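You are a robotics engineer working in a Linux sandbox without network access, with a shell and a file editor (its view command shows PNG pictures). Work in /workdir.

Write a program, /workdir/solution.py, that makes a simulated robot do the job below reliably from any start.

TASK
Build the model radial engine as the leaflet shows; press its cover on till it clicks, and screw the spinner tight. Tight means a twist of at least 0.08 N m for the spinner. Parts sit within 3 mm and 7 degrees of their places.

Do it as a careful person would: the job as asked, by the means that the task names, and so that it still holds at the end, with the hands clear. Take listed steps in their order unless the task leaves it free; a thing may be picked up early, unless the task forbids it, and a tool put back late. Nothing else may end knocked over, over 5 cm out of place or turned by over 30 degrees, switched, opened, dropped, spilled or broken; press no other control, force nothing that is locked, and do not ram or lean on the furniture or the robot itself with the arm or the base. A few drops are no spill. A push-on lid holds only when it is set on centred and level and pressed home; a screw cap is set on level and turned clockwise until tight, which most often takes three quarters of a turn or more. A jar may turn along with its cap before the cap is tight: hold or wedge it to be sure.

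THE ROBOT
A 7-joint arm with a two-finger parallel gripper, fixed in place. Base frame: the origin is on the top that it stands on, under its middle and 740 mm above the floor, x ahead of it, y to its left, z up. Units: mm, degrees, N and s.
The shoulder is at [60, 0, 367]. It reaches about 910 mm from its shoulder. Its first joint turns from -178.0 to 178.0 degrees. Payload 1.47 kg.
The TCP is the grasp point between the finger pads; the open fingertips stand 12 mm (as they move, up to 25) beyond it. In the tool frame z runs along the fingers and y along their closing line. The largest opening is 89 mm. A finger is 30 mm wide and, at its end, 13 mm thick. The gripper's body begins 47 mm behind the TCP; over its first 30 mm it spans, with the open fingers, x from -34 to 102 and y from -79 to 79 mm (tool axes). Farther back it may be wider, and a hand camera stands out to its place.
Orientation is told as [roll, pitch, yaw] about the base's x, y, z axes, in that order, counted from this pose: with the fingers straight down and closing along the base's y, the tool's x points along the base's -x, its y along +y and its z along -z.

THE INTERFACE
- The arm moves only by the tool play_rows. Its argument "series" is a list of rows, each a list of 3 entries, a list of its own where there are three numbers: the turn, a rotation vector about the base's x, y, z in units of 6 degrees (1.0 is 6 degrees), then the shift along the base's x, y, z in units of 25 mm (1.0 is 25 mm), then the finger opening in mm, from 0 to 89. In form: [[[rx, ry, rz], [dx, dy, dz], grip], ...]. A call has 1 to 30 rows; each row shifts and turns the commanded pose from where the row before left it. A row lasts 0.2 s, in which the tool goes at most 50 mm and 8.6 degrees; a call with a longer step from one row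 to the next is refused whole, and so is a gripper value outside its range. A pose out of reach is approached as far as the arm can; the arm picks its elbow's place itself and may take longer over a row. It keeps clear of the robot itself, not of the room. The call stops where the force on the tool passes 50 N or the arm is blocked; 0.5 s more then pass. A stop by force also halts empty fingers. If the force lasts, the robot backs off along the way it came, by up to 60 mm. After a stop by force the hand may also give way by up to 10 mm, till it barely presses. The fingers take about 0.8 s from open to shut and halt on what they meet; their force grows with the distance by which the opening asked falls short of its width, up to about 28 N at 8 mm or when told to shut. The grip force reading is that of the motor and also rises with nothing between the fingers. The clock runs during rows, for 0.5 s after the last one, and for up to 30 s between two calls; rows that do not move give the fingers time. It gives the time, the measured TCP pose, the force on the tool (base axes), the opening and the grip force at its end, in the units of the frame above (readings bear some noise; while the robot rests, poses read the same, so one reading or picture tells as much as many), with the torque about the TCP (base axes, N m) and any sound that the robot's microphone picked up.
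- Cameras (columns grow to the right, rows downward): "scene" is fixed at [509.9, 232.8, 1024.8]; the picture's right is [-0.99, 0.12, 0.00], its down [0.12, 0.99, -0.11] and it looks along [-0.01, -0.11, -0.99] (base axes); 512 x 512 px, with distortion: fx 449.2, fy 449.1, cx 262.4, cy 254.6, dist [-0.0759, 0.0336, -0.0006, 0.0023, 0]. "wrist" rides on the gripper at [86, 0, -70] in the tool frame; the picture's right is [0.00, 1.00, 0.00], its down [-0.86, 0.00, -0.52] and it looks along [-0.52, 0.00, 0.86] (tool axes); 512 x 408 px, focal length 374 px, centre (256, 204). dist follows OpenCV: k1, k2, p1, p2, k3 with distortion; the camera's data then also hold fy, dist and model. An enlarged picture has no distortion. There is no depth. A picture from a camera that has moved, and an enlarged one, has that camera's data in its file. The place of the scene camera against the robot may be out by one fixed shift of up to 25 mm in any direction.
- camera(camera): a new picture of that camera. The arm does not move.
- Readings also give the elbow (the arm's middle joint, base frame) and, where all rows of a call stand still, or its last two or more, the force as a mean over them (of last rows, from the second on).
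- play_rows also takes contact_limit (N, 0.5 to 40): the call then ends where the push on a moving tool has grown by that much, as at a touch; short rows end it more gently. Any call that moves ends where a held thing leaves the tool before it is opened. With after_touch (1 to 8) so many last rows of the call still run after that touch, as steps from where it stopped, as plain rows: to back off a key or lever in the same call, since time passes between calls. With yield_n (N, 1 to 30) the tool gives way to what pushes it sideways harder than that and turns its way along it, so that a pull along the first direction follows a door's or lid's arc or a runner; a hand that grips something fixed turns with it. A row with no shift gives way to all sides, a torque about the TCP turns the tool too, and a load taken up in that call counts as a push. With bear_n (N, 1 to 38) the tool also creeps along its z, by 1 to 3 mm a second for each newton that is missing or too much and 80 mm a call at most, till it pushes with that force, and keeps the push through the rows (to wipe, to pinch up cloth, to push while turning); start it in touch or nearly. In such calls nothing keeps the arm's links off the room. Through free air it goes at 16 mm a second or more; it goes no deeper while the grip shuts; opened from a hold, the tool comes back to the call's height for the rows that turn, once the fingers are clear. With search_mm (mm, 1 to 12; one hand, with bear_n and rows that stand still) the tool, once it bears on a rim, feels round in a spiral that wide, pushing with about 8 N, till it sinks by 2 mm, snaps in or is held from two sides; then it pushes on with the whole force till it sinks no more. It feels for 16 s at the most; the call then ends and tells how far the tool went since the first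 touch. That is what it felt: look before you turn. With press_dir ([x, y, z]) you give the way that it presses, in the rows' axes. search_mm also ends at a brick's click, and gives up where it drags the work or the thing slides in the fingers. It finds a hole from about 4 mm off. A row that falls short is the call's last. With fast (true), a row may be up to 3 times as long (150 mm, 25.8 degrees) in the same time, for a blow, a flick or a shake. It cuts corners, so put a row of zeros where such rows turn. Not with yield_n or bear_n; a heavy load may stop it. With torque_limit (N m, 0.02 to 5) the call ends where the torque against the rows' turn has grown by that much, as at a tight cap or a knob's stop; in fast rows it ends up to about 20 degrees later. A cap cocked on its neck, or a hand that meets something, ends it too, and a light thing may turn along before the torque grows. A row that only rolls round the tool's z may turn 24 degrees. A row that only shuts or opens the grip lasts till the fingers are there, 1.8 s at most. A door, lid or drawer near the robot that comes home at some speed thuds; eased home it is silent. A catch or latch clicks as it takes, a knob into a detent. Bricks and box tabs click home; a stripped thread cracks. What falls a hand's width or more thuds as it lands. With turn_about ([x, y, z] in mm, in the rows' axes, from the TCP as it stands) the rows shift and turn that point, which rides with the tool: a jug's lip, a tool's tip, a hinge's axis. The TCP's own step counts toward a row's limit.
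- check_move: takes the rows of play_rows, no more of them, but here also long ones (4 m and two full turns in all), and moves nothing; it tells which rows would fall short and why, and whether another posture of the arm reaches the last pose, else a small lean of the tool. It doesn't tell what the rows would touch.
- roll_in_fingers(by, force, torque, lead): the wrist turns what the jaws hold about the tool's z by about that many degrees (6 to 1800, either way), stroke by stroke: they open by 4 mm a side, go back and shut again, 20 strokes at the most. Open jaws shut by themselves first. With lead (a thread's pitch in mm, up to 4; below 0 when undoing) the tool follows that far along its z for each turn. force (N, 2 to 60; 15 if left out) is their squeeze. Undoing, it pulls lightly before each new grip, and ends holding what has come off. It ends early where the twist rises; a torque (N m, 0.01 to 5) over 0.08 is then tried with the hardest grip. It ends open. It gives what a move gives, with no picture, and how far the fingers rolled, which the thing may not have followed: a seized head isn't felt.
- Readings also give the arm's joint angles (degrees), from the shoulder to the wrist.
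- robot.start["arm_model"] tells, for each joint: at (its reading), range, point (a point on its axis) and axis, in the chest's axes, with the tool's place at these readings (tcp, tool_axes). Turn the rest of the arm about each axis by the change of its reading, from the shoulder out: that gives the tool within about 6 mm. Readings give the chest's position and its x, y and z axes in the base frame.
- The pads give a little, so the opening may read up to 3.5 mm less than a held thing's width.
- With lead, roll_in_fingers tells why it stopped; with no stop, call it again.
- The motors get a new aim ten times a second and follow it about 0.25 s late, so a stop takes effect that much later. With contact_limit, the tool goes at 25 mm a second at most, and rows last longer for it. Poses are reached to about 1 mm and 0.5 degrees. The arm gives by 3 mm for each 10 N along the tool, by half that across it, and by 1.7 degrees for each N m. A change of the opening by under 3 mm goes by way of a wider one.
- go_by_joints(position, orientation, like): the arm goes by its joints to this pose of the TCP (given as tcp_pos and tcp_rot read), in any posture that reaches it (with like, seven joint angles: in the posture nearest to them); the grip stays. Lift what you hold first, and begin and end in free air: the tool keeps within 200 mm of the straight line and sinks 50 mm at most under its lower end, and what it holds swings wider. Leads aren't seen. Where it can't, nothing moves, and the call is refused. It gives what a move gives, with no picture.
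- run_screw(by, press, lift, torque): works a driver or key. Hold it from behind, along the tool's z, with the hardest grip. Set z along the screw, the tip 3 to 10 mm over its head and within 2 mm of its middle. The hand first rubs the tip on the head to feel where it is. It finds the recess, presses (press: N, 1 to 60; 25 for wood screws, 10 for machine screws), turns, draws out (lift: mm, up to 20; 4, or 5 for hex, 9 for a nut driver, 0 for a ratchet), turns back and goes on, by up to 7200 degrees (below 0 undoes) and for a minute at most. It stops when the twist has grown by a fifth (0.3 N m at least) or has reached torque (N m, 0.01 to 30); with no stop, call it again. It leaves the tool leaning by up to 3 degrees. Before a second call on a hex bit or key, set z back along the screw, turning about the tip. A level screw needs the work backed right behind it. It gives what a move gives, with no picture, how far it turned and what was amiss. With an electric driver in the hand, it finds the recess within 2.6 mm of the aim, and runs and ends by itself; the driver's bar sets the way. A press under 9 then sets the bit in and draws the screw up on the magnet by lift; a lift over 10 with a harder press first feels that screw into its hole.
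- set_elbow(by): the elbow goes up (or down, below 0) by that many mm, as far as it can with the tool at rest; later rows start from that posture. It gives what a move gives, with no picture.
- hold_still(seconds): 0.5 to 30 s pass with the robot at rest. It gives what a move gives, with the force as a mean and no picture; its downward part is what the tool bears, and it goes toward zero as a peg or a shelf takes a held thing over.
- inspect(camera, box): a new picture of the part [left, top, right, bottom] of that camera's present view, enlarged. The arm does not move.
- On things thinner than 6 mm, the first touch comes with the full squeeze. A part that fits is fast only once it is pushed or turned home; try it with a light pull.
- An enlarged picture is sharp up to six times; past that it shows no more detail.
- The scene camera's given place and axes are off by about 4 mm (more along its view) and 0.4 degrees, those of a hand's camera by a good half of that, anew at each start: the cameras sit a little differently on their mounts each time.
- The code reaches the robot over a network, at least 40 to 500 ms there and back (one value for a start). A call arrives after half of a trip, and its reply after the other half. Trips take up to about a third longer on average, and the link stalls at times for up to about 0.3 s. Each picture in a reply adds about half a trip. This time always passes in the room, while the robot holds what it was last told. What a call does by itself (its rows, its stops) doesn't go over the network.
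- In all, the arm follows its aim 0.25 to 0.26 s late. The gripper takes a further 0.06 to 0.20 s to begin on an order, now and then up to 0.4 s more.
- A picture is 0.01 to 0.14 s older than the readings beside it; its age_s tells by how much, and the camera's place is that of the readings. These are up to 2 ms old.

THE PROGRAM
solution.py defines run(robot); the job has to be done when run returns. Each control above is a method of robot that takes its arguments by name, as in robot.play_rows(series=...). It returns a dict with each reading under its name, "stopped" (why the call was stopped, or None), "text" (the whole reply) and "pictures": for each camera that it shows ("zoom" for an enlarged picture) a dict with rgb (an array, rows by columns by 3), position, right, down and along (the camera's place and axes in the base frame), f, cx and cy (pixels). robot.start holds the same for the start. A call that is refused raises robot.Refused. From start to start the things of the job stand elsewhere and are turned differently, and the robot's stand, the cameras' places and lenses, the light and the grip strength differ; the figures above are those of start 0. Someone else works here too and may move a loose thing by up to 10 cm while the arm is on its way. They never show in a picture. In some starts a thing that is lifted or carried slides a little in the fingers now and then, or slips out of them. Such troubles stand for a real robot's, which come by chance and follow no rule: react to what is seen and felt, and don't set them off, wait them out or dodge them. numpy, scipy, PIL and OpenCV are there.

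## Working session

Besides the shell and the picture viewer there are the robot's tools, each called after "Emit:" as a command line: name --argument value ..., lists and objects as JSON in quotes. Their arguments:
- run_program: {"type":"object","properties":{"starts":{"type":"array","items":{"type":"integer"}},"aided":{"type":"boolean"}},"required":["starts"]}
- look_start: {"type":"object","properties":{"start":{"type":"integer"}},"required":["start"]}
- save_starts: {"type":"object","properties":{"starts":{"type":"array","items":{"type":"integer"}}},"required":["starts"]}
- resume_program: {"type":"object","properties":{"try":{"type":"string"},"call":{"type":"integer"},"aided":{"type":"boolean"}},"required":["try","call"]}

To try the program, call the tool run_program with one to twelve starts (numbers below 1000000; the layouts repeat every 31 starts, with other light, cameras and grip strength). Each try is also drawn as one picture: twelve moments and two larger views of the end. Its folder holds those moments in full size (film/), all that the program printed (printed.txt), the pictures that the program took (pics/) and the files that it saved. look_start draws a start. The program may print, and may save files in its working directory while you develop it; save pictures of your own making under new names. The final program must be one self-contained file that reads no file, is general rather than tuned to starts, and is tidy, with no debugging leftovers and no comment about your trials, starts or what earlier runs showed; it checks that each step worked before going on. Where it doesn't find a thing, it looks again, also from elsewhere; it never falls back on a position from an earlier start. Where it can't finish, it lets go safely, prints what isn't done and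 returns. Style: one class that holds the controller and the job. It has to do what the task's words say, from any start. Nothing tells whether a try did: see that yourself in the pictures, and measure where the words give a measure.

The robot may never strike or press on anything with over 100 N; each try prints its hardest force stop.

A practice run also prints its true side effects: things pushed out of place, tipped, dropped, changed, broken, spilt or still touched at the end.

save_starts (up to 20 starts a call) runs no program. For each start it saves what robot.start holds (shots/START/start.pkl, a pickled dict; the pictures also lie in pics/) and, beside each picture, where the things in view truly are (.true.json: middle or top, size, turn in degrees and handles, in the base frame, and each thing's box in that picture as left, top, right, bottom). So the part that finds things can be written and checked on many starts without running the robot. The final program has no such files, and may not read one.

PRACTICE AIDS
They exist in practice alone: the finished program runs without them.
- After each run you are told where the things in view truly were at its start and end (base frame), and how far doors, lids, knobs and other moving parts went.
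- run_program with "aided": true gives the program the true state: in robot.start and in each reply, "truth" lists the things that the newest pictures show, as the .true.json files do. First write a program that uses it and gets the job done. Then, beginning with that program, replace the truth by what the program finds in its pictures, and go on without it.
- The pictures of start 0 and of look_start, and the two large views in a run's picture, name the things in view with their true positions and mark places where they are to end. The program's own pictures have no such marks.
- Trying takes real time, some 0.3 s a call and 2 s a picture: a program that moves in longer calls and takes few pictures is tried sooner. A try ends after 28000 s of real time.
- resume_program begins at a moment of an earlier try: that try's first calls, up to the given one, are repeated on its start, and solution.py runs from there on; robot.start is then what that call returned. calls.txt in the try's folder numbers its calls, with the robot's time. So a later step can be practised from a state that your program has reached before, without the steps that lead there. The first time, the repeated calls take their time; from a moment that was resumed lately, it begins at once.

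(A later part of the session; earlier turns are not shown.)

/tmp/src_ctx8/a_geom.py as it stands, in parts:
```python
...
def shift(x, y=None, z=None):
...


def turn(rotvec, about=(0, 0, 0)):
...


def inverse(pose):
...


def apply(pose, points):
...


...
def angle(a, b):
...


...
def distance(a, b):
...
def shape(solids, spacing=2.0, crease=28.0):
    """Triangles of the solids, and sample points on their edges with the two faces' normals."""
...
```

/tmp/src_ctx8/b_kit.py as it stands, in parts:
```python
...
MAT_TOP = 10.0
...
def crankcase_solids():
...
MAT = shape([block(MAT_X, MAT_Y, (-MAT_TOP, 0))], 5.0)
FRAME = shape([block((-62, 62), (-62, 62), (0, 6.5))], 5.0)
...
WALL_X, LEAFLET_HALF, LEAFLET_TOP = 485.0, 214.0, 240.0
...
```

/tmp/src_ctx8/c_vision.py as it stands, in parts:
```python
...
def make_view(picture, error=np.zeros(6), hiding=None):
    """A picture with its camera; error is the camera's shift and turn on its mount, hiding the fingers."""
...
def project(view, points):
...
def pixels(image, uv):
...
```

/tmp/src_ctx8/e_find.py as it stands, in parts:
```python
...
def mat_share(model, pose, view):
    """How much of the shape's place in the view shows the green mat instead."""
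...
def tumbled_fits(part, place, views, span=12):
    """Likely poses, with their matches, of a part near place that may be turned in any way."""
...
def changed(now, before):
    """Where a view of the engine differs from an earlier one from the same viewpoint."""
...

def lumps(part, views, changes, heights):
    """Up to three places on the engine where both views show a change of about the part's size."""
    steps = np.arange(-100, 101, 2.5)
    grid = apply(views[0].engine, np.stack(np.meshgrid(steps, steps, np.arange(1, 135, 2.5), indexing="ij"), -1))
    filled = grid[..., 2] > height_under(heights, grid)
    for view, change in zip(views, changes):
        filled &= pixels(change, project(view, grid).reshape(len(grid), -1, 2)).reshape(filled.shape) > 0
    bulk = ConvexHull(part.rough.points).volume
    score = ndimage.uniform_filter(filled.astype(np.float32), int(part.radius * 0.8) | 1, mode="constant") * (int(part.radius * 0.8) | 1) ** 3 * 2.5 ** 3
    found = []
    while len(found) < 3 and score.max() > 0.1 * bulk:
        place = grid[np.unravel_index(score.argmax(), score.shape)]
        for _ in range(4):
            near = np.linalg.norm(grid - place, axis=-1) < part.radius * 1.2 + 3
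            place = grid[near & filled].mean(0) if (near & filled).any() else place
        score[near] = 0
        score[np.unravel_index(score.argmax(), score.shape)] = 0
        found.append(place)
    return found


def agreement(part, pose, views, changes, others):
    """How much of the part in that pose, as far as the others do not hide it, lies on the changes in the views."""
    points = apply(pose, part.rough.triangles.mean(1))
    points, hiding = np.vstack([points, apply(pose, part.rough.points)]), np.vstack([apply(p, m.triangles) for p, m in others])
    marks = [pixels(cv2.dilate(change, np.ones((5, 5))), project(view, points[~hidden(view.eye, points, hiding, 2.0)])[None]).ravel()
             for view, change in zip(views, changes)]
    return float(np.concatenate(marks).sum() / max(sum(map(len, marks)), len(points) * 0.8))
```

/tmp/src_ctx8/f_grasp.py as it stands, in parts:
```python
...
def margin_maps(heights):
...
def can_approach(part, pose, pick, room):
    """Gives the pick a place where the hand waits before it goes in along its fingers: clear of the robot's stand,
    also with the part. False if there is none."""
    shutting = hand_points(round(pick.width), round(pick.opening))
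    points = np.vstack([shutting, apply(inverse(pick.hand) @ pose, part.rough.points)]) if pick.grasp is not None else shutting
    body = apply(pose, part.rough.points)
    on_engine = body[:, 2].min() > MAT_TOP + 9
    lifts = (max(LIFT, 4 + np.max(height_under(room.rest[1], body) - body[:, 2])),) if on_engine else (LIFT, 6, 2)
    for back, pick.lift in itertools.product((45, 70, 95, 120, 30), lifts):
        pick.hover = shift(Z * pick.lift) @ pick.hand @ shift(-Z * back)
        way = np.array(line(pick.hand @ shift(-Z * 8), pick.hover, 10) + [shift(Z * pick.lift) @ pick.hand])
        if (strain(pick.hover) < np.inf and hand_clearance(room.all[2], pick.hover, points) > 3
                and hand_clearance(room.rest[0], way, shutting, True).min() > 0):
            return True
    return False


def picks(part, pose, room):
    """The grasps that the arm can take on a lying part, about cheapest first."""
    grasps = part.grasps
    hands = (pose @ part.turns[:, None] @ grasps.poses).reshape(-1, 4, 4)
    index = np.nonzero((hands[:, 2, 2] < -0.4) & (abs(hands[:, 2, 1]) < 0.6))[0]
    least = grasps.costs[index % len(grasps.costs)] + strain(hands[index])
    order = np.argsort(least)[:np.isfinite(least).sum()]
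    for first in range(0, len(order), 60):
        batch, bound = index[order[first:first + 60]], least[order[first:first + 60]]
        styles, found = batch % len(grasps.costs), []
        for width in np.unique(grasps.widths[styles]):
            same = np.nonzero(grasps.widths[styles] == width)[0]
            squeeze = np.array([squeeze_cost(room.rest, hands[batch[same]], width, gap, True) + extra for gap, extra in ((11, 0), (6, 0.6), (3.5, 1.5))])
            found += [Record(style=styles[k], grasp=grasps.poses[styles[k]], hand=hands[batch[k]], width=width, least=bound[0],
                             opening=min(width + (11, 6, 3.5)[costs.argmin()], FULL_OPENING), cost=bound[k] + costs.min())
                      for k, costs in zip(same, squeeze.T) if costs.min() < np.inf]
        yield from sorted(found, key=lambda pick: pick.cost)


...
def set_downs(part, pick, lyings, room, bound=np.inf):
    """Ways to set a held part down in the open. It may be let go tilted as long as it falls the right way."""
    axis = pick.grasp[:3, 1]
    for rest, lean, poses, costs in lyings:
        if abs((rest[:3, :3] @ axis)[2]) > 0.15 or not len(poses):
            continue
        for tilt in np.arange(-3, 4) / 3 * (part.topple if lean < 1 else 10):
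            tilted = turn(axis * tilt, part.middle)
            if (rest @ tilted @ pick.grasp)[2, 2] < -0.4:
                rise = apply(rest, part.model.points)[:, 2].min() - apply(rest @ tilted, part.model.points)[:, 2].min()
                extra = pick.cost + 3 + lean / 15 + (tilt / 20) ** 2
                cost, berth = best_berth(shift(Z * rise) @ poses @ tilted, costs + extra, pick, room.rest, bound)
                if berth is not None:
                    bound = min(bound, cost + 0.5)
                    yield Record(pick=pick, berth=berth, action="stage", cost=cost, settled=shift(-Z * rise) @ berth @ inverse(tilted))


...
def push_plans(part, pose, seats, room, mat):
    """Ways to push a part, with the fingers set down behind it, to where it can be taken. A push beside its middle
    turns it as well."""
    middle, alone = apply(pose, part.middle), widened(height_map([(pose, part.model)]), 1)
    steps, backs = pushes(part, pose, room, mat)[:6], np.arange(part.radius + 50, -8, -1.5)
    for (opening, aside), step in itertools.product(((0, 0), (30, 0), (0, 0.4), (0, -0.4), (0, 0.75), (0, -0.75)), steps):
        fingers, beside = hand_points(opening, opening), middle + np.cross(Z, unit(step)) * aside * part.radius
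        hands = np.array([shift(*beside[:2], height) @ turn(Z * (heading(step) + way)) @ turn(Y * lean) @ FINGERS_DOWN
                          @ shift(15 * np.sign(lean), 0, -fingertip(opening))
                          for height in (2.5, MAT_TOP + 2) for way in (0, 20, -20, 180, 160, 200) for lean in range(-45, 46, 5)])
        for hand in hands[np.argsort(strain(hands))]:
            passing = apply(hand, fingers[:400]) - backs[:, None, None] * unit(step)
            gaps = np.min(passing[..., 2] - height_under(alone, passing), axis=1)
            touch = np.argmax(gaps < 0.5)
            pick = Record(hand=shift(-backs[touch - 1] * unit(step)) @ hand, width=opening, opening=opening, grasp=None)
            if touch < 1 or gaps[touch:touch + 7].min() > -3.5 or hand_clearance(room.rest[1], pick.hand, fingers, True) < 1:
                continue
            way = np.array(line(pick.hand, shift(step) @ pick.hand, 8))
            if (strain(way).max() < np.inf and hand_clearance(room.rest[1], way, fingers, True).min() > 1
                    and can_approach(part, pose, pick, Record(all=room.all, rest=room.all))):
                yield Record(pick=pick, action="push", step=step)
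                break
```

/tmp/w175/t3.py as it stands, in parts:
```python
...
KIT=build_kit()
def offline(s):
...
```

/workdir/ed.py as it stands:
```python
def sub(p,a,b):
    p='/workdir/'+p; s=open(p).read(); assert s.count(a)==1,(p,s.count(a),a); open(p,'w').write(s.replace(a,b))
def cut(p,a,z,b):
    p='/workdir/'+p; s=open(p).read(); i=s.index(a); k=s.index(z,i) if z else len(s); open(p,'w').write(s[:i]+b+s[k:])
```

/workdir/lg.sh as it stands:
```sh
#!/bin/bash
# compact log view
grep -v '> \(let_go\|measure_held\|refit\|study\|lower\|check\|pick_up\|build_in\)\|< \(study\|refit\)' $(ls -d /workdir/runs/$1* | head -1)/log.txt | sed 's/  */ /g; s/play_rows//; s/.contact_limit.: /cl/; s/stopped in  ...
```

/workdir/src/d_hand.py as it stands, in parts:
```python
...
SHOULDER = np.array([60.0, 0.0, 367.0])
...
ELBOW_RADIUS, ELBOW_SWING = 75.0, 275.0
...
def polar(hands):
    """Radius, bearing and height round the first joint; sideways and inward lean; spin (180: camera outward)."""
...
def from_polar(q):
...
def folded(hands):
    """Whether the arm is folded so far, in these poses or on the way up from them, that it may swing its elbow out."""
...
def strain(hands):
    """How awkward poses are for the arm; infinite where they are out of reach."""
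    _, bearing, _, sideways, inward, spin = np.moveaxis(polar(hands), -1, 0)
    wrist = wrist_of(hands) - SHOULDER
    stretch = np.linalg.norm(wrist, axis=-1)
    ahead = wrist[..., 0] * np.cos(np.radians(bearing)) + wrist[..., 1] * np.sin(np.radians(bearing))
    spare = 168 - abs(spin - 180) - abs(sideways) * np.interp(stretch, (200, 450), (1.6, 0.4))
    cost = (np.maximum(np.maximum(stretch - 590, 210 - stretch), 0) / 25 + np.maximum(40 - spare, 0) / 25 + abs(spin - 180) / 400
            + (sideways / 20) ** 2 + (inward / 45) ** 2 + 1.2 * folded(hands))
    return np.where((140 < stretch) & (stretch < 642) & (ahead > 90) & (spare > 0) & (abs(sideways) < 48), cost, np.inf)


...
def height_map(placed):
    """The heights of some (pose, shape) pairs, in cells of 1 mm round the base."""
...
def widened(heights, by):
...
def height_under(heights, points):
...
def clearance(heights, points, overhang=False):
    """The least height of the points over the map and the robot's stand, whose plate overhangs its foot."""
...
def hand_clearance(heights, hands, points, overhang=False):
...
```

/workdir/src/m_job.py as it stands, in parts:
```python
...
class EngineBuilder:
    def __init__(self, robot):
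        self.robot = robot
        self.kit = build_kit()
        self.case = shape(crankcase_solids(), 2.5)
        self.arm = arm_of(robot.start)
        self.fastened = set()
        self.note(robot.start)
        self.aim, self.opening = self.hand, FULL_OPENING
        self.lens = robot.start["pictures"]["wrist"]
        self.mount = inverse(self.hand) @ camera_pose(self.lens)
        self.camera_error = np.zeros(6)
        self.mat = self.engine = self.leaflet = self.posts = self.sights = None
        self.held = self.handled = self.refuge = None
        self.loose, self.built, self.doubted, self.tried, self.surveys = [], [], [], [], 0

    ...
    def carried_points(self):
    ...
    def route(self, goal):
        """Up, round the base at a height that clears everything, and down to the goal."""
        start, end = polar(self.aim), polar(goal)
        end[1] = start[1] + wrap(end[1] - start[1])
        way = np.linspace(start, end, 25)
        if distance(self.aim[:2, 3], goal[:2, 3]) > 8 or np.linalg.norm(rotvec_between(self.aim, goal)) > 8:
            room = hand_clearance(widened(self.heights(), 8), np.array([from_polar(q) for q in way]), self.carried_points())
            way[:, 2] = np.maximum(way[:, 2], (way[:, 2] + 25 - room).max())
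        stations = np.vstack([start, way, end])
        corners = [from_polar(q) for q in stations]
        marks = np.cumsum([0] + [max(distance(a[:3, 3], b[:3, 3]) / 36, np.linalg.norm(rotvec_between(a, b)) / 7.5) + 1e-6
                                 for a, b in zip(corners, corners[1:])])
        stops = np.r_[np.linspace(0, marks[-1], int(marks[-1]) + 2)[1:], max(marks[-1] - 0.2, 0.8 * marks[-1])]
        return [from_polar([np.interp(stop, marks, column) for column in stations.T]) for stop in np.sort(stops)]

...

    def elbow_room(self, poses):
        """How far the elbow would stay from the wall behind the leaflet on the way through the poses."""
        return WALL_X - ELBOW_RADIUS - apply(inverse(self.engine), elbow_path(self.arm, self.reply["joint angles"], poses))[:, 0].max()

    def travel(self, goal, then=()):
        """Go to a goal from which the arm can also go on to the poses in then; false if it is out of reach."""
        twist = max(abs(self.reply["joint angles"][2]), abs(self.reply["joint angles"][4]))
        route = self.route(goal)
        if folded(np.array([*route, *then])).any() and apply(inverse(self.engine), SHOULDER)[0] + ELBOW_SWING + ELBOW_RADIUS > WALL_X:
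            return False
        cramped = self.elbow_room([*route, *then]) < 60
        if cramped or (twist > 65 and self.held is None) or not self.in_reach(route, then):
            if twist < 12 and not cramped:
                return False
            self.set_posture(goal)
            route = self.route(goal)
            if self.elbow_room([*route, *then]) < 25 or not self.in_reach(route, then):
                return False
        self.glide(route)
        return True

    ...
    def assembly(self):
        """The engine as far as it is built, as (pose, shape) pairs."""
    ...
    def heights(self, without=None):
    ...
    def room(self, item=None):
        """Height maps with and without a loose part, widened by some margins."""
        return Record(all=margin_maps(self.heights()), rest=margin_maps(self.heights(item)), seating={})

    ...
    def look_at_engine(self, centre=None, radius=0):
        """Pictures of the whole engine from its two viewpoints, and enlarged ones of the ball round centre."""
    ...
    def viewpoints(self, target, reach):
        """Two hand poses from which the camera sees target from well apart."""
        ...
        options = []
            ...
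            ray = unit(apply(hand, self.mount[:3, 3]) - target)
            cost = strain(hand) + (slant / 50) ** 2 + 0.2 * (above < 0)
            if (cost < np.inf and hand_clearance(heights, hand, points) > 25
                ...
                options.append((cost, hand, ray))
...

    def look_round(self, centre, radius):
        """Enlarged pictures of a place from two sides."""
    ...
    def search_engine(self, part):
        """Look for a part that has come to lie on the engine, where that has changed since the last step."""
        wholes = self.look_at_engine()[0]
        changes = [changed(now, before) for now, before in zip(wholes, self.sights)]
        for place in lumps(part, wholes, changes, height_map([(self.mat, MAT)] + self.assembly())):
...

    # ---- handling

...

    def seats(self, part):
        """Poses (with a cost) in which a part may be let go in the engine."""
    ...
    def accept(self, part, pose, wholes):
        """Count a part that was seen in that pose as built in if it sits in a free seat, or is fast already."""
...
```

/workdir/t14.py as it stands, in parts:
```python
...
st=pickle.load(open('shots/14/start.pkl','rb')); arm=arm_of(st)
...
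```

```bash
cd /workdir && python3 - <<'E'
from ed import *
sub('src/d_hand.py',''' + 1.2 * folded(hands))''',''')''')
sub('src/f_grasp.py','''    index = np.nonzero((hands[:, 2, 2] < -0.4) & (abs(hands[:, 2, 1]) < 0.6))[0]''','''    index = np.nonzero((hands[:, 2, 2] < -0.4) & (abs(hands[:, 2, 1]) < 0.6) & ~(room.narrow & folded(hands)))[0]''')
sub('src/f_grasp.py','''        if (strain(pick.hover) < np.inf and hand_clearance(room.all[2], pick.hover, points) > 3
                and hand_clearance''','''        if (strain(pick.hover) < np.inf and not (room.narrow and folded(way).any())
                and hand_clearance(room.all[2], pick.hover, points) > 3
                and hand_clearance''')
sub('src/f_grasp.py','Record(all=room.all, rest=room.all)','Record(all=room.all, rest=room.all, narrow=room.narrow)')
sub('src/m_job.py','''        if folded(np.array([*route, *then])).any() and apply(inverse(self.engine), SHOULDER)[0] + ELBOW_SWING + ELBOW_RADIUS > WALL_X:
''','''        if self.narrow() and folded(np.array([*route, *then])).any():
''')
sub('src/m_job.py','''    def elbow_room(self, poses):''','''    def narrow(self):
        """Whether the elbow would meet the wall behind the leaflet if it swung out."""
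        return apply(inverse(self.engine), SHOULDER)[0] + ELBOW_SWING + ELBOW_RADIUS > WALL_X

    def elbow_room(self, poses):''')
sub('src/m_job.py','''        """How far the elbow would stay from the wall behind the leaflet on the way through the poses."""''','''        """How far the elbow would stay from the wall on the way through the poses."""''')
sub('src/m_job.py','''rest=margin_maps(self.heights(item)), seating={})''','''rest=margin_maps(self.heights(item)), narrow=self.narrow(), seating={})''')
sub('src/m_job.py','''            cost = strain(hand) + (slant / 50) ** 2 + 0.2 * (above < 0)''','''            cost = strain(hand) + (slant / 50) ** 2 + 0.2 * (above < 0) + 10 * folded(hand)''')
E
python3 t3.py 37 40 35 44| grep -v "r[3-7][0-9][0-9] "
```

```text
start 37
  cylinder r184 tilt0 STAGE cost 7.0 (2.7) w54.4 o11 [ -3.  20. 188.] [381.  59.  37.  -0.  20. 181.] tilt 0 t1.8
start 40
  cylinder r260 tilt21 STAGE cost 6.3 (2.4) w54.4 o11 [ -8.  18. 158.] [372.  45.  43.   0.  21. 180.] tilt 9 t1.6
  cylinder r191 tilt0 final cost 4.5 (1.7) w19.9 o11 [ 12.  16. 142.] [425.  15.  75. -19.   5. 255.] tilt 0 t3.3
  cylinder r160 tilt0 STAGE cost 7.3 (2.9) w54.4 o11 [ 18.  24. 144.] [368.  45.  45.  -0.  21. 180.] tilt 9 t1.8
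start 35
  cylinder r237 tilt0 STAGE cost 5.8 (1.9) w54.4 o11 [  9.   5. 120.] [394.  66.  38.   1.  10. 174.] tilt 0 t2.5
  small gear r812 tilt0 final cost 8.7 (3.9) w14.1 o11 [ -5. -30. 170.] [482.  36. 107. -27. -12. 114.] tilt 0 t10.9
  NONE hub plate [475.54 133.69   9.79] yaw 0.78 tilt 0.00 5.1
start 44
  cylinder r293 tilt90 STAGE cost 16.9 (1.9) w54.4 o11 [  9.   4. 122.] [351.  47.  39.   0.  10. 178.] tilt 90 t4.0
  ignition ring r813 tilt8 final cost 4.0 (2.5) w12.4 o11 [ -1. -22. 175.] [442.  23.  99. -11. -28. 158.] tilt 0 t1.8
```

```bash
cd /workdir && cat > t16.py <<'E'
"""odd resting poses: is there a chain of plans to the seat?"""
from t3 import *
rng=np.random.default_rng(int(sys.argv[1])); j=offline(45); j.loose=[]
CASES={'up':('cylinder',turn(Y*-2.5)@turn(X*180)),'foot':('cylinder',turn(Y*-90)),'side':('cylinder',turn(X*90)),'hub':('hub plate',np.eye(4)),'hous':('housing',turn(X*170)),'cover':('cover',turn(X*180)),'ign':('ignition ring',turn(X*180)),'spin':('spinner',turn(X*100)),'gear':('small gear',turn(X*90))}
for case in sys.argv[3:]:
  name,rest=CASES[case]; part=KIT[name]
  for n in range(int(sys.argv[2])):
    j.built=[Record(part=KIT['cover'],pose=shift(Z*56))] if 'gear' in name else []
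    while 1:
        place=np.array([rng.uniform(-120,100),rng.uniform(-270,270),0])
        if abs(place[1])>110: break
    pose=shift(apply(j.mat,place))@turn(Z*rng.uniform(0,360))@rest; pose=shift(Z*(10-apply(pose,part.model.points)[:,2].min()))@pose
    item=Record(part=part,pose=pose); j.loose=[item]; out=[]; t=time.time()
    for k in range(4):
        A=(part,item.pose,j.seats(part),j.room(item),j.mat); p=next(itertools.chain(*[f(*A) for f in (plans_for,skewed_plans)]),None)
        if p is None: out.append('NONE'); break
        out.append(f"{p.action} c{p.cost:.0f} w{p.pick.width:.0f} {polar(p.pick.hand)[3:5].round().astype(int)}>{polar(p.berth@p.pick.grasp)[3:5].round().astype(int)} t{angle(p.berth[:3,2],Z):.0f}")
        if p.action=='seat': break
        item.pose=p.settled
    print(case,round(polar(pose)[0]),' | '.join(out),round(time.time()-t),flush=True)
E
python3 - <<'E'
from ed import *
sub('src/f_grasp.py','(part.topple if lean < 1 else 10)','(part.topple if lean < 1 or part.period else 10)')
E
(python3 t16.py 1 5 foot hub > /tmp/o1.txt 2>&1 &) ; python3 t16.py 2 8 up; cat /tmp/o1.txt
```

```text
up 239 stage c20 w54 [7 8]>[  7 -61] t108 | stage c8 w54 [-2 20]>[  6 -51] t18 | seat c0 w20 [0 0]>[0 0] t0 10
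up 292 stage c21 w54 [10  0]>[  7 -61] t108 | stage c8 w54 [-2 20]>[  5 -51] t18 | seat c0 w20 [0 0]>[0 0] t0 10
up 278 stage c20 w54 [-6  8]>[  7 -61] t108 | stage c8 w54 [-2 20]>[  5 -51] t18 | seat c0 w20 [0 0]>[0 0] t0 10
up 714 stage c21 w54 [-21 -34]>[-2 22] t118 | stage c7 w54 [  3 -40]>[-3 41] t9 | seat c0 w20 [0 0]>[0 0] t0 10
up 309 stage c20 w54 [ 0 10]>[  7 -61] t108 | stage c8 w54 [-2 20]>[  5 -51] t18 | seat c0 w20 [0 0]>[0 0] t0 9
up 675 stage c21 w54 [ -2 -10]>[-17  50] t118 | stage c8 w54 [ 10 -28]>[-3 42] t18 | seat c0 w20 [0 0]>[0 0] t0 11
up 699 stage c22 w54 [10 -1]>[  7 -61] t108 | stage c8 w54 [-2 20]>[  6 -51] t18 | seat c0 w20 [0 0]>[0 0] t0 10
up 250 stage c21 w54 [10  3]>[  7 -61] t108 | stage c8 w54 [-2 20]>[  5 -51] t18 | seat c0 w20 [0 0]>[0 0] t0 12
foot 707 stage c7 w20 [ 22 -21]>[-3 42] t18 | seat c0 w20 [0 0]>[0 0] t0 7
foot 644 stage c7 w20 [7 8]>[  7 -61] t18 | seat c0 w20 [0 0]>[0 0] t0 6
foot 216 stage c7 w20 [-28  11]>[  3 -42] t18 | seat c0 w20 [0 0]>[0 0] t0 6
foot 277 stage c6 w20 [16 13]>[  6 -51] t18 | seat c0 w20 [0 0]>[0 0] t0 6
foot 362 stage c7 w20 [-9  4]>[  7 -61] t18 | seat c0 w20 [0 0]>[0 0] t0 8
hub 709 seat c2 w26 [0 0]>[0 0] t0 0
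hub 346 seat c1 w26 [0 0]>[0 0] t0 0
hub 211 seat c3 w26 [0 0]>[0 0] t0 0
hub 240 seat c2 w26 [0 0]>[0 0] t0 0
hub 657 seat c1 w26 [0 0]>[0 0] t0 0
```

```bash
cd /workdir && ls runs/036_start130/*.pkl runs/036_start138/*.pkl | grep -v "study\|state" | tr '\n' ' '; echo; for s in 130 138; do echo == $s; ./lg.sh 036_start$s 150 | grep "DROP\|lumps\|stranded\|best tumb\|> fetch\|heard: [^s]" ; done
```

```text
runs/036_start130/lump0071.pkl runs/036_start130/lump0137.pkl runs/036_start130/lump0236.pkl runs/036_start130/lump0309.pkl runs/036_start130/lump0533.pkl runs/036_start130/lump0672.pkl runs/036_start130/lump0875.pkl runs/036_start130/tumb0143.pkl runs/036_start130/tumb0242.pkl runs/036_start130/tumb0315.pkl runs/036_start130/tumb0539.pkl runs/036_start130/tumb0545.pkl runs/036_start130/tumb0551.pkl runs/036_start130/tumb0678.pkl runs/036_start138/lump0104.pkl runs/036_start138/lump0204.pkl runs/036_start138/lump0271.pkl runs/036_start138/lump0421.pkl runs/036_start138/lump0449.pkl runs/036_start138/lump0477.pkl runs/036_start138/lump0508.pkl runs/036_start138/lump0536.pkl runs/036_start138/tumb0277.pkl runs/036_start138/tumb0427.pkl runs/036_start138/tumb0455.pkl runs/036_start138/tumb0486.pkl runs/036_start138/tumb0514.pkl runs/036_start138/tumb0542.pkl 
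== 130
[37 50.3] > fetch exhaust ring
[51 100.8] NOTE DROP exhaust ring at [108. 270. 168.] 184
[71 150.0] NOTE lumps exhaust ring [] [207, 3173]
[103 225.0] > fetch cylinder
[117 249.3] NOTE DROP cylinder at [-80. 60. 110.] 52
[137 298.4] NOTE lumps cylinder [array([-99., 45., 19.])] [5348, 1592]
[143 305.9] best tumbled [470.14 312.23 8.26] yaw -179.2 tilt 103.7 0.2
[196 468.8] > fetch cylinder
[210 493.3] NOTE DROP cylinder at [26. -10. 170.] 69
[236 552.7] NOTE lumps cylinder [array([96., 17., 105.]), array([97., 13., 92.]), array([97., 13., 90.])] [6817, 6629]
[242 561.0] best tumbled [450.91 109.05 102.02] yaw -137.4 tilt 83.0 0.18
[242 561.0] NOTE stranded [60.03 30.53 56.95] yaw -47.3 tilt 83.0 [0.18] False 0.84
[272 649.0] > fetch cylinder
[286 675.4] NOTE DROP cylinder at [12. -11. 175.] 55
[309 723.4] NOTE lumps cylinder [array([87., 25., 29.]), array([90., -67., 25.]), array([86., 26., 32.])] [15665, 10548]
[315 730.7] best tumbled [436.6 110.58 20.7] yaw 130.0 tilt 90.2 0.34
[315 730.7] NOTE stranded [58.43 16.22 -24.36] yaw -139.8 tilt 90.2 [0.34] False 1.0
[434 971.0] > fetch cylinder
[513 1168.2] NOTE DROP cylinder at [-5. -29. 171.] 57
[514 1174.1]  23 {} | p [447.6, 276.7, 103.8] F [0.3, 0.1, 0.2] w 9.5 mean force: [0.0, 0.16, -0.01] heard: thud hardest press of base, trunk or arm s
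[533 1221.8] NOTE lumps cylinder [array([83., -94., 126.]), array([83., -94., 126.]), array([83., -94., 126.])] [5279, 7002]
[539 1230.2] best tumbled [345.57 144.45 131.14] yaw 153.9 tilt 58.9 0.15
[545 1255.8] best tumbled [343.98 143.92 130.92] yaw 154.8 tilt 59.1 0.15
[551 1290.4] best tumbled [342.1 145.35 126.33] yaw 145.9 tilt 58.9 0.17
[618 1524.8] > fetch cylinder
[652 1619.7] NOTE DROP cylinder at [-7. -15. 170.] 33
[672 1663.5] NOTE lumps cylinder [array([-95., 1., 19.]), array([96., 18., 110.]), array([-95., 1., 19.])] [9887, 5785]
[678 1671.5] best tumbled [422.73 323.98 10.52] yaw 48.0 tilt 36.7 0.23
[678 1671.5] NOTE stranded [25.71 51.58 -28.49] yaw 97.6 tilt 93.2 [0.21] False 0.94
[709 1765.5] > fetch cylinder
[855 2286.6] NOTE DROP cylinder at [-7. -4. 171.] 26
[875 2328.0] NOTE lumps cylinder [] [2776, 1245]
== 138
[37 59.4] > fetch exhaust ring
[70 146.1] > fetch cylinder
[84 175.9] NOTE DROP cylinder at [-64. -51. 110.] 39
[85 182.0]  22 {} | p [460.1, 84.7, 103.8] F [0.2, 0.0, 0.9] w 9.8 mean force: [0.32, 0.08, -0.06] heard: thud
[104 227.6] NOTE lumps cylinder [] [4339, 469]
[135 302.3] > fetch cylinder
[170 365.8] > fetch cylinder
[184 398.0] NOTE DROP cylinder at [-13. -101. 109.] 60
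[204 450.6] NOTE lumps cylinder [] [6324, 4667]
[237 536.7] > fetch cylinder
[251 568.9] NOTE DROP cylinder at [-113. -137. 110.] 120
[271 620.9] NOTE lumps cylinder [array([-47., -95., 52.]), array([-47., -95., 52.]), array([-47., -95., 52.])] [5361, 5084]
[277 630.0] best tumbled [399.8 121.41 47.55] yaw 170.3 tilt 123.3 0.18
[277 630.0] NOTE stranded [47.81 85.61 2.45] yaw 54.5 tilt 123.3 [0.18] False 1.0
[311 728.3] > fetch cylinder
[364 854.9] > fetch cylinder
[401 979.6] NOTE DROP cylinder at [-76. -170. 169.] 214
[402 984.8]  17 {} | p [564.1, 34.0, 104.3] F [0.7, 0.5, 0.1] w 9.3 mean force: [0.05, -0.07, -0.11] heard: thud
[421 1029.3] NOTE lumps cylinder [array([-57., -91., 76.]), array([-58., -90., 83.]), array([-57., -91., 72.])] [8125, 6137]
[427 1038.7] best tumbled [411.33 124.55 74.82] yaw -169.2 tilt 94.8 0.2
[427 1038.7] NOTE stranded [-48.26 121.43 29.73] yaw 126.4 tilt 94.8 [0.2] False 1.0
[449 1121.3] NOTE lumps cylinder [array([-57., -91., 77.]), array([-58., -90., 85.]), array([-57., -91., 72.])] [8368, 5324]
[455 1130.0] best tumbled [411.39 124.05 75.03] yaw -168.3 tilt 95.1 0.21
[455 1130.0] NOTE stranded [-48.78 121.2 29.95] yaw 127.3 tilt 95.1 [0.21] False 0.99
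[477 1205.0] NOTE lumps cylinder [array([-54., -90., 79.]), array([-56., -89., 89.]), array([-54., -91., 70.])] [8485, 21516]
[486 1218.8] best tumbled [432.71 123.23 109.41] yaw -91.4 tilt 118.1 0.17
[486 1218.8] NOTE stranded [-48.65 121.72 30.23] yaw 116.5 tilt 90.3 [0.17] False 1.0
[508 1294.8] NOTE lumps cylinder [array([-56., -91., 74.]), array([-57., -90., 79.]), array([-56., -91., 70.])] [8028, 4956]
[514 1303.9] best tumbled [410.17 123.79 73.56] yaw -168.7 tilt 95.0 0.19
[514 1303.9] NOTE stranded [-49.84 122.03 28.47] yaw 127.0 tilt 95.0 [0.19] False 1.0
[536 1386.7] NOTE lumps cylinder [array([-57., -91., 76.]), array([-57., -90., 82.]), array([-56., -91., 71.])] [8311, 5266]
[542 1395.7] best tumbled [439.78 145.71 74.98] yaw 179.4 tilt 90.5 0.23
[542 1395.7] NOTE stranded [-49.34 121.71 28.55] yaw 125.1 tilt 94.1 [0.2] False 1.0
```

```bash
cd /workdir && python3 tile.py /tmp/a.jpg 2 0.7 runs/036_start130/ov0236_changes.jpg runs/036_start130/ov0533_changes.jpg runs/036_start138/ov0271_changes.jpg runs/036_start138/ov0421_changes.jpg
```

```text
(no output)
```

View /tmp/a.jpg

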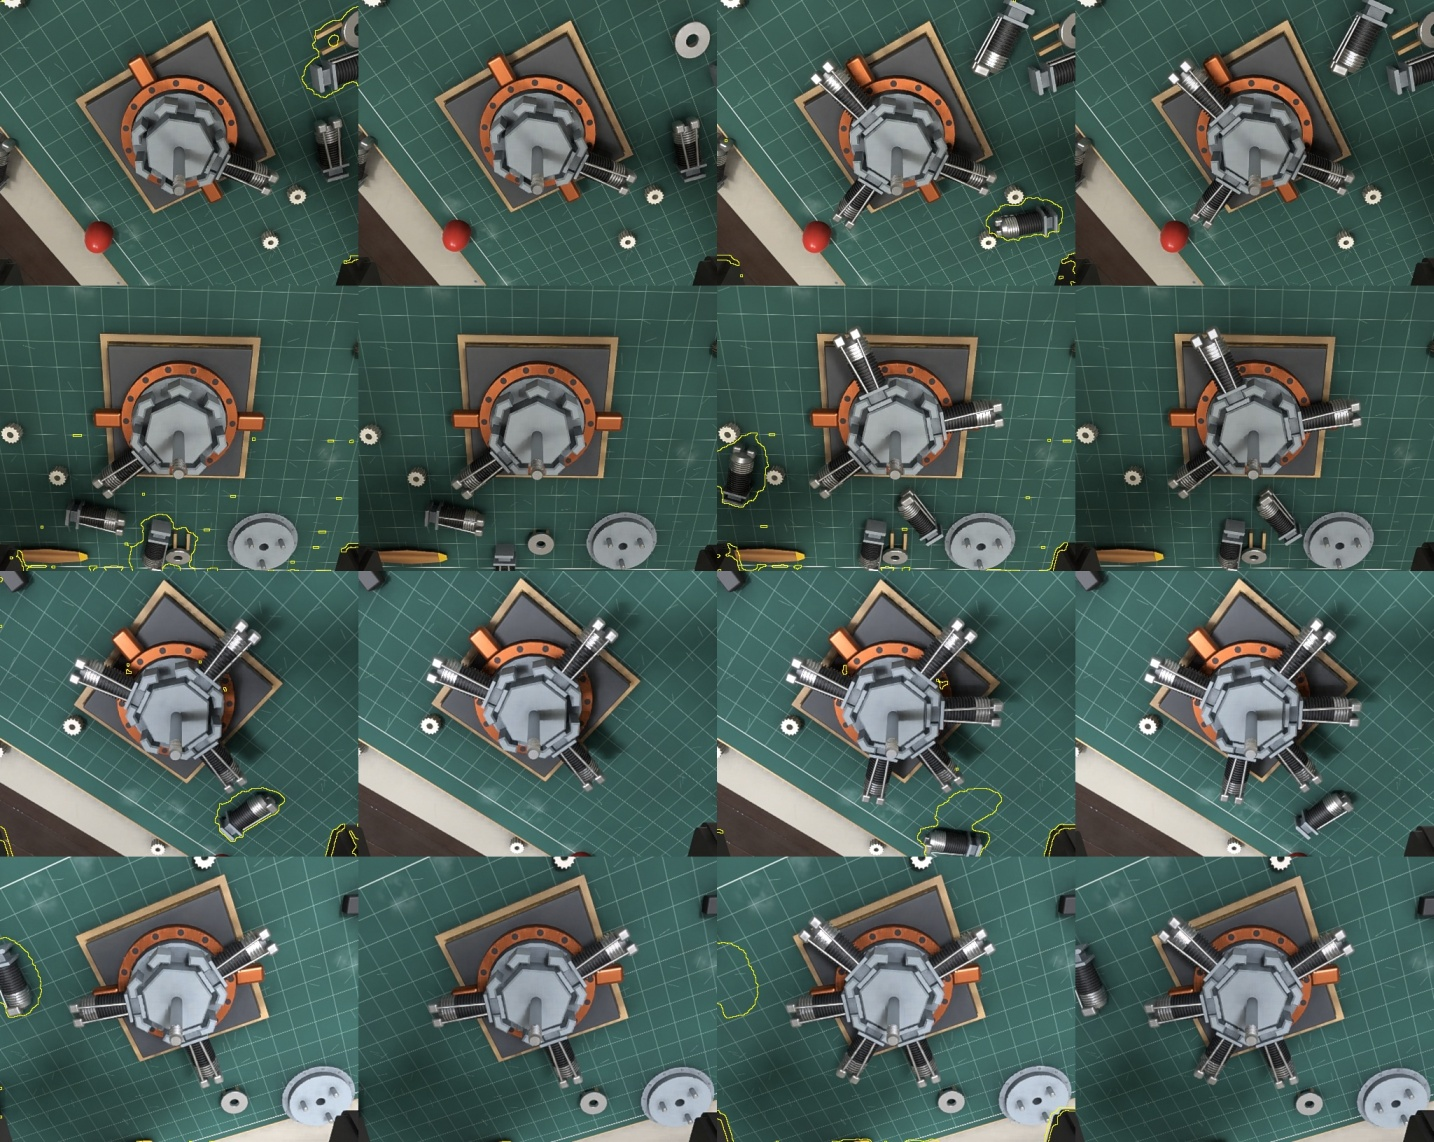

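```bash
cd /workdir && python3 - <<'E'
from ed import *
s=open('src/e_find.py').read()
a=s.index('def lumps('); b=s.index('def agreement(')
s=s[:a]+'''def lumps(part, views, changes, heights):
    """Up to two places on or against the engine where both views show a change of about the part's size."""
    steps, side = np.arange(-100, 101, 2.5), int(part.radius * 0.8) | 1
    grid = apply(views[0].engine, np.stack(np.meshgrid(steps, steps, np.arange(1, 135, 2.5), indexing="ij"), -1))
    filled = (grid[..., 2] > height_under(heights, grid)) & (grid[..., 2] < height_under(widened(heights, 20), grid) + 30)
    for view, change in zip(views, changes):
        filled &= pixels(np.pad(change[1:-1, 1:-1], 1), project(view, grid).reshape(len(grid), -1, 2)).reshape(filled.shape) > 0
    bulk = ndimage.uniform_filter(filled.astype(np.float32), side, mode="constant") * (2.5 * side) ** 3
    found = []
    while len(found) < 2 and bulk.max() > 0.1 * ConvexHull(part.rough.points).volume:
        place = peak = grid[np.unravel_index(bulk.argmax(), bulk.shape)]
        for _ in range(4):
            near = filled & (np.linalg.norm(grid - place, axis=-1) < part.radius * 1.2 + 3)
            place = grid[near].mean(0) if near.any() else place
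        bulk[np.linalg.norm(grid - peak, axis=-1) < part.radius * 1.2 + 3] = 0
        if distance(place[:2], views[0].engine[:2, 3]) < 90 and all(distance(place, other) > part.radius for other in found):
            found.append(place)
    return found


'''+s[b:]
open('src/e_find.py','w').write(s)
s=open('src/m_job.py').read()
a=s.index('        wholes = self.look_at_engine()[0]\n        changes'); b=s.index('    # ---- handling')
s=s[:a]+'''        wholes, heights = self.look_at_engine()[0], height_map([(self.mat, MAT), (self.mat, FRAME)] + self.assembly())
        changes, support = [changed(now, before) for now, before in zip(wholes, self.sights)], widened(heights, 2)
        for place in lumps(part, wholes, changes, heights):
            views = self.look_round(place, part.radius + 6)
            fits = [(pose, match, agreement(part, pose, wholes, changes, self.assembly()))
                    for pose, match in tumbled_fits(part, place, views, max(12, part.radius / 3))
                    if clearance(support, apply(pose, part.model.points)) < 2.5 and mat_share(part.model, pose, views[0]) < 0.3]
            pose, match, agreed = max(fits, key=lambda entry: entry[1] + 0.4 * entry[2], default=(None, 0, 0))
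            if match > 0.85 * part.match and agreed > 0.5:
                middle = apply(pose, part.middle)
                self.loose = [item for item in self.loose if distance(item.middle, middle) > 15]
                if not self.accept(part, pose, wholes):
                    self.loose.append(Record(part=part, pose=pose, middle=middle, views=views, studied=True))
                return

'''+s[b:]
open('src/m_job.py','w').write(s)
sub('src/m_job.py','''        """Up, round the base at a height that clears everything, and down to the goal."""''','''        """Up, round the base no higher than it takes to clear everything, and down to the goal."""''')
sub('src/m_job.py','''            room = hand_clearance(widened(self.heights(), 8), np.array([from_polar(q) for q in way]), self.carried_points())
            way[:, 2] = np.maximum(way[:, 2], (way[:, 2] + 25 - room).max())
''','''            hands, heights = np.array([from_polar(q) for q in way]), np.maximum(widened(self.heights(), 8), MAT_TOP + 22)
            needed = ndimage.maximum_filter1d(way[:, 2] + 25 - hand_clearance(heights, hands, self.carried_points()), 5)
            apart = np.linalg.norm(hands[:, None, :2, 3] - hands[:, :2, 3], axis=2)
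            way[:, 2] = np.maximum(way[:, 2], (needed - 0.5 * apart).max(1))
''')
E
cat > t17.py <<'E'
from t3 import *
for f in sorted(glob.glob('runs/036*/lump*.pkl')):
    d=pickle.load(open(f,'rb')); st=d['state']; s=st['s']; part=KIT[d['name']]
    now=[Record(**vars(make_view(p,s['camera_error'])),engine=e) for p,e in d['now']]
    old=[Record(**vars(make_view({**p,'rgb':cv2.imdecode(np.frombuffer(p['rgb'],np.uint8),1)},s['camera_error'])),engine=e) for p,e in st['sights']]
    A=[(s['engine'],shape(crankcase_solids(),2.5))]+[(s['engine']@i['pose'],KIT[i['part']].model) for i in st['built']]
    t=time.time(); print(f[9:],[apply(inverse(s['engine']),p).round() for p in lumps(part,now,[changed(a,b) for a,b in zip(now,old)],height_map([(s['mat'],MAT),(s['mat'],FRAME)]+A))],round(time.time()-t,1))
E
python3 t17.py
```

```text
start130/lump0071.pkl [] 0.8
start130/lump0137.pkl [] 0.9
start130/lump0236.pkl [] 0.8
start130/lump0309.pkl [array([86., 23., 17.])] 2.3
start130/lump0533.pkl [] 1.0
start130/lump0672.pkl [] 1.4
start130/lump0875.pkl [] 1.2
start138/lump0104.pkl [] 1.2
start138/lump0204.pkl [] 0.8
start138/lump0271.pkl [] 0.9
start138/lump0421.pkl [] 0.9
start138/lump0449.pkl [] 1.1
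start138/lump0477.pkl [array([-37., -35.,  42.])] 1.6
start138/lump0508.pkl [] 0.8
start138/lump0536.pkl [] 0.9
```

```bash
cd /workdir && ./lg.sh 036_start130 170 | awk -F'[][ ]+' '$2>=315 && $2<=362'; ls runs/036_start130/ov03[2-6]*
```

```text
[315 730.7] best tumbled [436.6 110.58 20.7] yaw 130.0 tilt 90.2 0.34
[315 730.7] NOTE stranded [58.43 16.22 -24.36] yaw -139.8 tilt 90.2 [0.34] False 1.0
[321 759.9] locate cylinder [182.99 264.71 10.27] yaw -116.4 tilt 0.8 m 0.35 off [-1.34 0.39 0.41] sunk -0.06 green 0.02
[321 759.9] tumbled: same
[321 759.9] plan plan cylinder seat cost 0.5 (0.0) w19.9 o11 [287. 65. 39. 1. 0. 179.] [431. 39. 73. -0. -0. 77.] tcp [5. 0. 28.4] t0.2
[324 786.0] fit go_in 1 d [0.29 -0.2 -0.01] [0.19 0.04 -0.18] m 0.43
[324 786.0] fit go_in 3 d [0.53 -0.25 0.03] [-0.44 -1.15 0.23] m 0.35
[328 795.4] picked w 20.3 [44 1 20 166 2 14 -1]
[331 800.8] hfit [-0.46 -0.2 -0.] [-0.01 -0.03 0.77] [0.19, 0.17]
[332 800.8] fit refit_engine 1 d [-0.34 0.06 0.] [-0. -0. -0.07] m 0.52
[334 805.8]  16 {cl6} | STOP10 p [396.9, 269.7, 88.3] F [-0.1, 0.1, 0.9] w 19.7 
[335 807.1]  3 {} | p [396.7, 269.6, 87.8] F [-3.2, -1.6, 5.5] w 19.7 mean force: [-3.15, -1.19, 5.72]
[336 808.3]  3 {} | p [396.0, 269.2, 85.5] F [0.1, -0.1, -0.2] w 19.7 mean force: [-1.88, -1.12, 4.36]
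[337 809.6]  3 {} | p [396.2, 269.2, 84.1] F [-1.3, 0.5, 2.0] w 19.7 mean force: [-1.0, -0.25, 1.81]
[338 811.0]  6 {cl6} | STOP3 p [396.2, 269.4, 82.1] F [0.4, -0.8, -0.7] w 19.7 
[339 812.2]  3 {} | p [396.2, 269.4, 82.1] F [-1.5, -0.9, 4.4] w 19.7 mean force: [-1.76, -1.16, 4.19]
[340 813.5]  3 {} | p [396.2, 269.4, 81.9] F [-1.3, -0.6, 3.7] w 19.7 mean force: [-1.25, -0.86, 3.96]
[341 814.8]  3 {} | p [396.2, 269.4, 81.7] F [-1.4, -1.7, 2.8] w 19.7 mean force: [-0.93, -0.8, 3.81]
[342 816.1]  3 {} | p [396.3, 269.5, 81.6] F [0.2, 1.0, 3.2] w 19.7 mean force: [0.91, 0.45, 3.03]
[342 816.1] < lower_onto 7.93038490559691
[344 818.4] hfit [0.23 -0.36 -0.] [0. -0.01 0.17] [0.19, 0.19]
[345 818.4] fit refit_engine 1 d [-0.24 -0.12 0.] [-0. -0. 0.16] m 0.52
[347 823.0]  15 {cl6} | STOP9 p [396.7, 269.3, 88.6] F [-1.1, -1.7, 1.3] w 19.7 
[348 824.3]  3 {} | p [396.3, 269.2, 87.9] F [-1.2, -1.3, 4.2] w 19.7 mean force: [-1.69, -1.18, 3.58]
[349 825.6]  3 {} | p [395.9, 269.2, 87.4] F [-2.1, -1.5, 5.3] w 19.7 mean force: [-1.9, -1.38, 5.49]
[350 826.8]  3 {} | p [395.4, 269.1, 85.0] F [-0.5, 0.0, -1.0] w 19.7 mean force: [-0.48, -0.39, 0.03]
[351 828.1]  6 {cl6} | STOP3 p [395.7, 269.5, 82.8] F [0.5, -0.3, 0.3] w 19.7 
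[352 829.4]  3 {} | p [395.8, 269.6, 82.6] F [-1.1, -1.2, 4.3] w 19.7 mean force: [-1.69, -1.14, 4.61]
[353 830.7]  3 {} | p [395.8, 269.6, 82.3] F [-0.9, -0.5, 2.8] w 19.7 mean force: [-1.14, -0.83, 3.54]
[354 832.0]  3 {} | p [395.7, 269.4, 82.2] F [-1.0, -0.1, 2.5] w 19.7 mean force: [-0.87, -0.75, 3.23]
[355 833.3]  3 {} | p [395.7, 269.3, 82.0] F [-0.9, 0.7, 3.2] w 19.7 mean force: [-1.2, -0.06, 3.78]
[355 833.3] < lower_onto 8.35483459912816
[357 835.4] hfit [-0.61 0.1 0.] [0.01 -0.01 -0.08] [0.19, 0.2]
[358 835.4] fit refit_engine 1 d [0.02 0.03 0.] [-0. -0. -0.05] m 0.54
[360 840.4]  16 {cl6} | STOP11 p [396.6, 269.3, 88.3] F [-0.2, -0.2, 0.8] w 19.7 
[361 841.6]  3 {} | p [395.7, 269.2, 85.3] F [-1.3, -2.1, -0.1] w 19.7 mean force: [-1.09, -1.47, 2.7]
[362 842.9]  3 {} | p [395.9, 269.2, 83.8] F [-1.2, -1.3, 2.8] w 19.7 mean force: [-1.72, -2.55, 2.83]
runs/036_start130/ov0321_2_study.jpg
runs/036_start130/ov0321_3_study.jpg
runs/036_start130/ov0324_4_go_in.jpg
runs/036_start130/ov0331_5_held.jpg
runs/036_start130/ov0332_6_refit_engine.jpg
runs/036_start130/ov0344_7_held.jpg
runs/036_start130/ov0345_8_refit_engine.jpg
runs/036_start130/ov0357_9_held.jpg
runs/036_start130/ov0358_0_refit_engine.jpg
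runs/036_start130/ov0368_1_held.jpg
runs/036_start130/ov0369_2_refit_engine.jpg
```

```bash
cd /workdir && R=runs/036_start130; python3 tile.py /tmp/a.jpg 3 1.0 $R/ov0321_2_study.jpg $R/ov0324_4_go_in.jpg $R/ov0331_5_held.jpg $R/ov0332_6_refit_engine.jpg $R/ov0344_7_held.jpg $R/ov0368_1_held.jpg; ./lg.sh 036_start130 170 | awk -F'[][ ]+' '$2>=363 && $2<=434' | grep -v "3 {}"
```

```text
[366 848.0] < lower_onto 8.13063764584264
[368 850.1] hfit [-0.07 -0.44 -0.] [0.01 -0. -0.16] [0.19, 0.2]
[369 850.1] fit refit_engine 1 d [0.08 -0.16 0.] [-0. -0. 0.04] m 0.52
[371 854.6]  16 {cl6} | STOP9 p [397.7, 269.8, 88.9] F [-0.4, -0.9, 1.1] w 19.7 
[375 859.8] < lower_onto 15.065486062617111
[377 861.7] hfit [-0.05 0.51 0.01] [-0.01 0. -0.47] [0.2, 0.21]
[378 861.7] fit refit_engine 1 d [0.18 0.03 0.] [-0. -0. -0.01] m 0.51
[381 867.1]  16 {cl6} | STOP9 p [398.4, 270.2, 89.1] F [-0.3, 0.6, 0.1] w 19.7 
[385 872.2] < lower_onto 15.344540415033052
[387 874.1] hfit [0.05 -0.07 0.] [0.01 -0. -0.15] [0.22, 0.22]
[388 874.1] fit refit_engine 1 d [0.07 0.12 0.] [-0. -0. -0.] m 0.52
[390 878.6]  15 {cl6} | STOP8 p [397.6, 270.3, 89.2] F [0.8, 0.6, 1.6] w 19.7 
[394 883.8] < lower_onto 15.08248606669423
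[395 885.7] !! build_in RuntimeError('the cylinder does not go in') w 19.7 [397.4, 270.2, 103.4]
[395 885.7] > recover
[396 886.6] > put_down
[396 886.6] > stage 
[399 893.1] hfit [0.46 -0.54 0.] [0.01 0.01 0.1] [0.23, 0.23]
[400 897.2]  15 {cl6} | STOP15 p [242.9, 304.1, 39.9] F [1.1, -0.7, -0.3] w 19.7 
[401 898.5] < lower_onto 1.053321764682865
[410 909.7] locate cylinder [243.92 308.61 9.59] yaw -119.2 tilt 0.5 m 0.40 off [-2.71 0.72 -0.41] sunk 0.67 green 0.02
[410 909.7] tumbled: same
[410 909.7] plan plan cylinder seat cost 0.5 (0.0) w19.9 o11 [355. 59. 38. -0. 1. 182.] [431. 39. 73. -0. -0. 77.] tcp [5. 0. 28.4] t0.3
[413 938.1] fit go_in 1 d [0. -0.15 0.] [-0.17 -0.19 0.1] m 0.45
[413 938.1] fit go_in 3 d [0.06 -0.05 0.07] [-0.13 -0.19 0.05] m 0.41
[417 947.5] picked w 19.9 [34 11 23 152 -14 20 9]
[420 952.8] hfit [0. 0.34 -0.] [-0.06 -0.02 0.14] [0.33, 0.36]
[421 952.8] fit refit_engine 1 d [-0.15 -0.05 0.] [-0. -0. -0.01] m 0.54
[423 958.4]  15 {cl6} | p [396.0, 269.1, 73.8] F [-0.2, 1.5, 2.1] w 19.9 
[423 958.4] < lower_onto 0.20924047896997422
[434 971.0] fit refit_engine 2 d [0.19 0.1 -0.] [0. -0. 0.] m 0.37
[434 971.0] SEAT [-0.19 0.44 -0.] yaw 0.3 tilt 1.2 [0.34] True 0
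[434 971.0] > fetch cylinder
```

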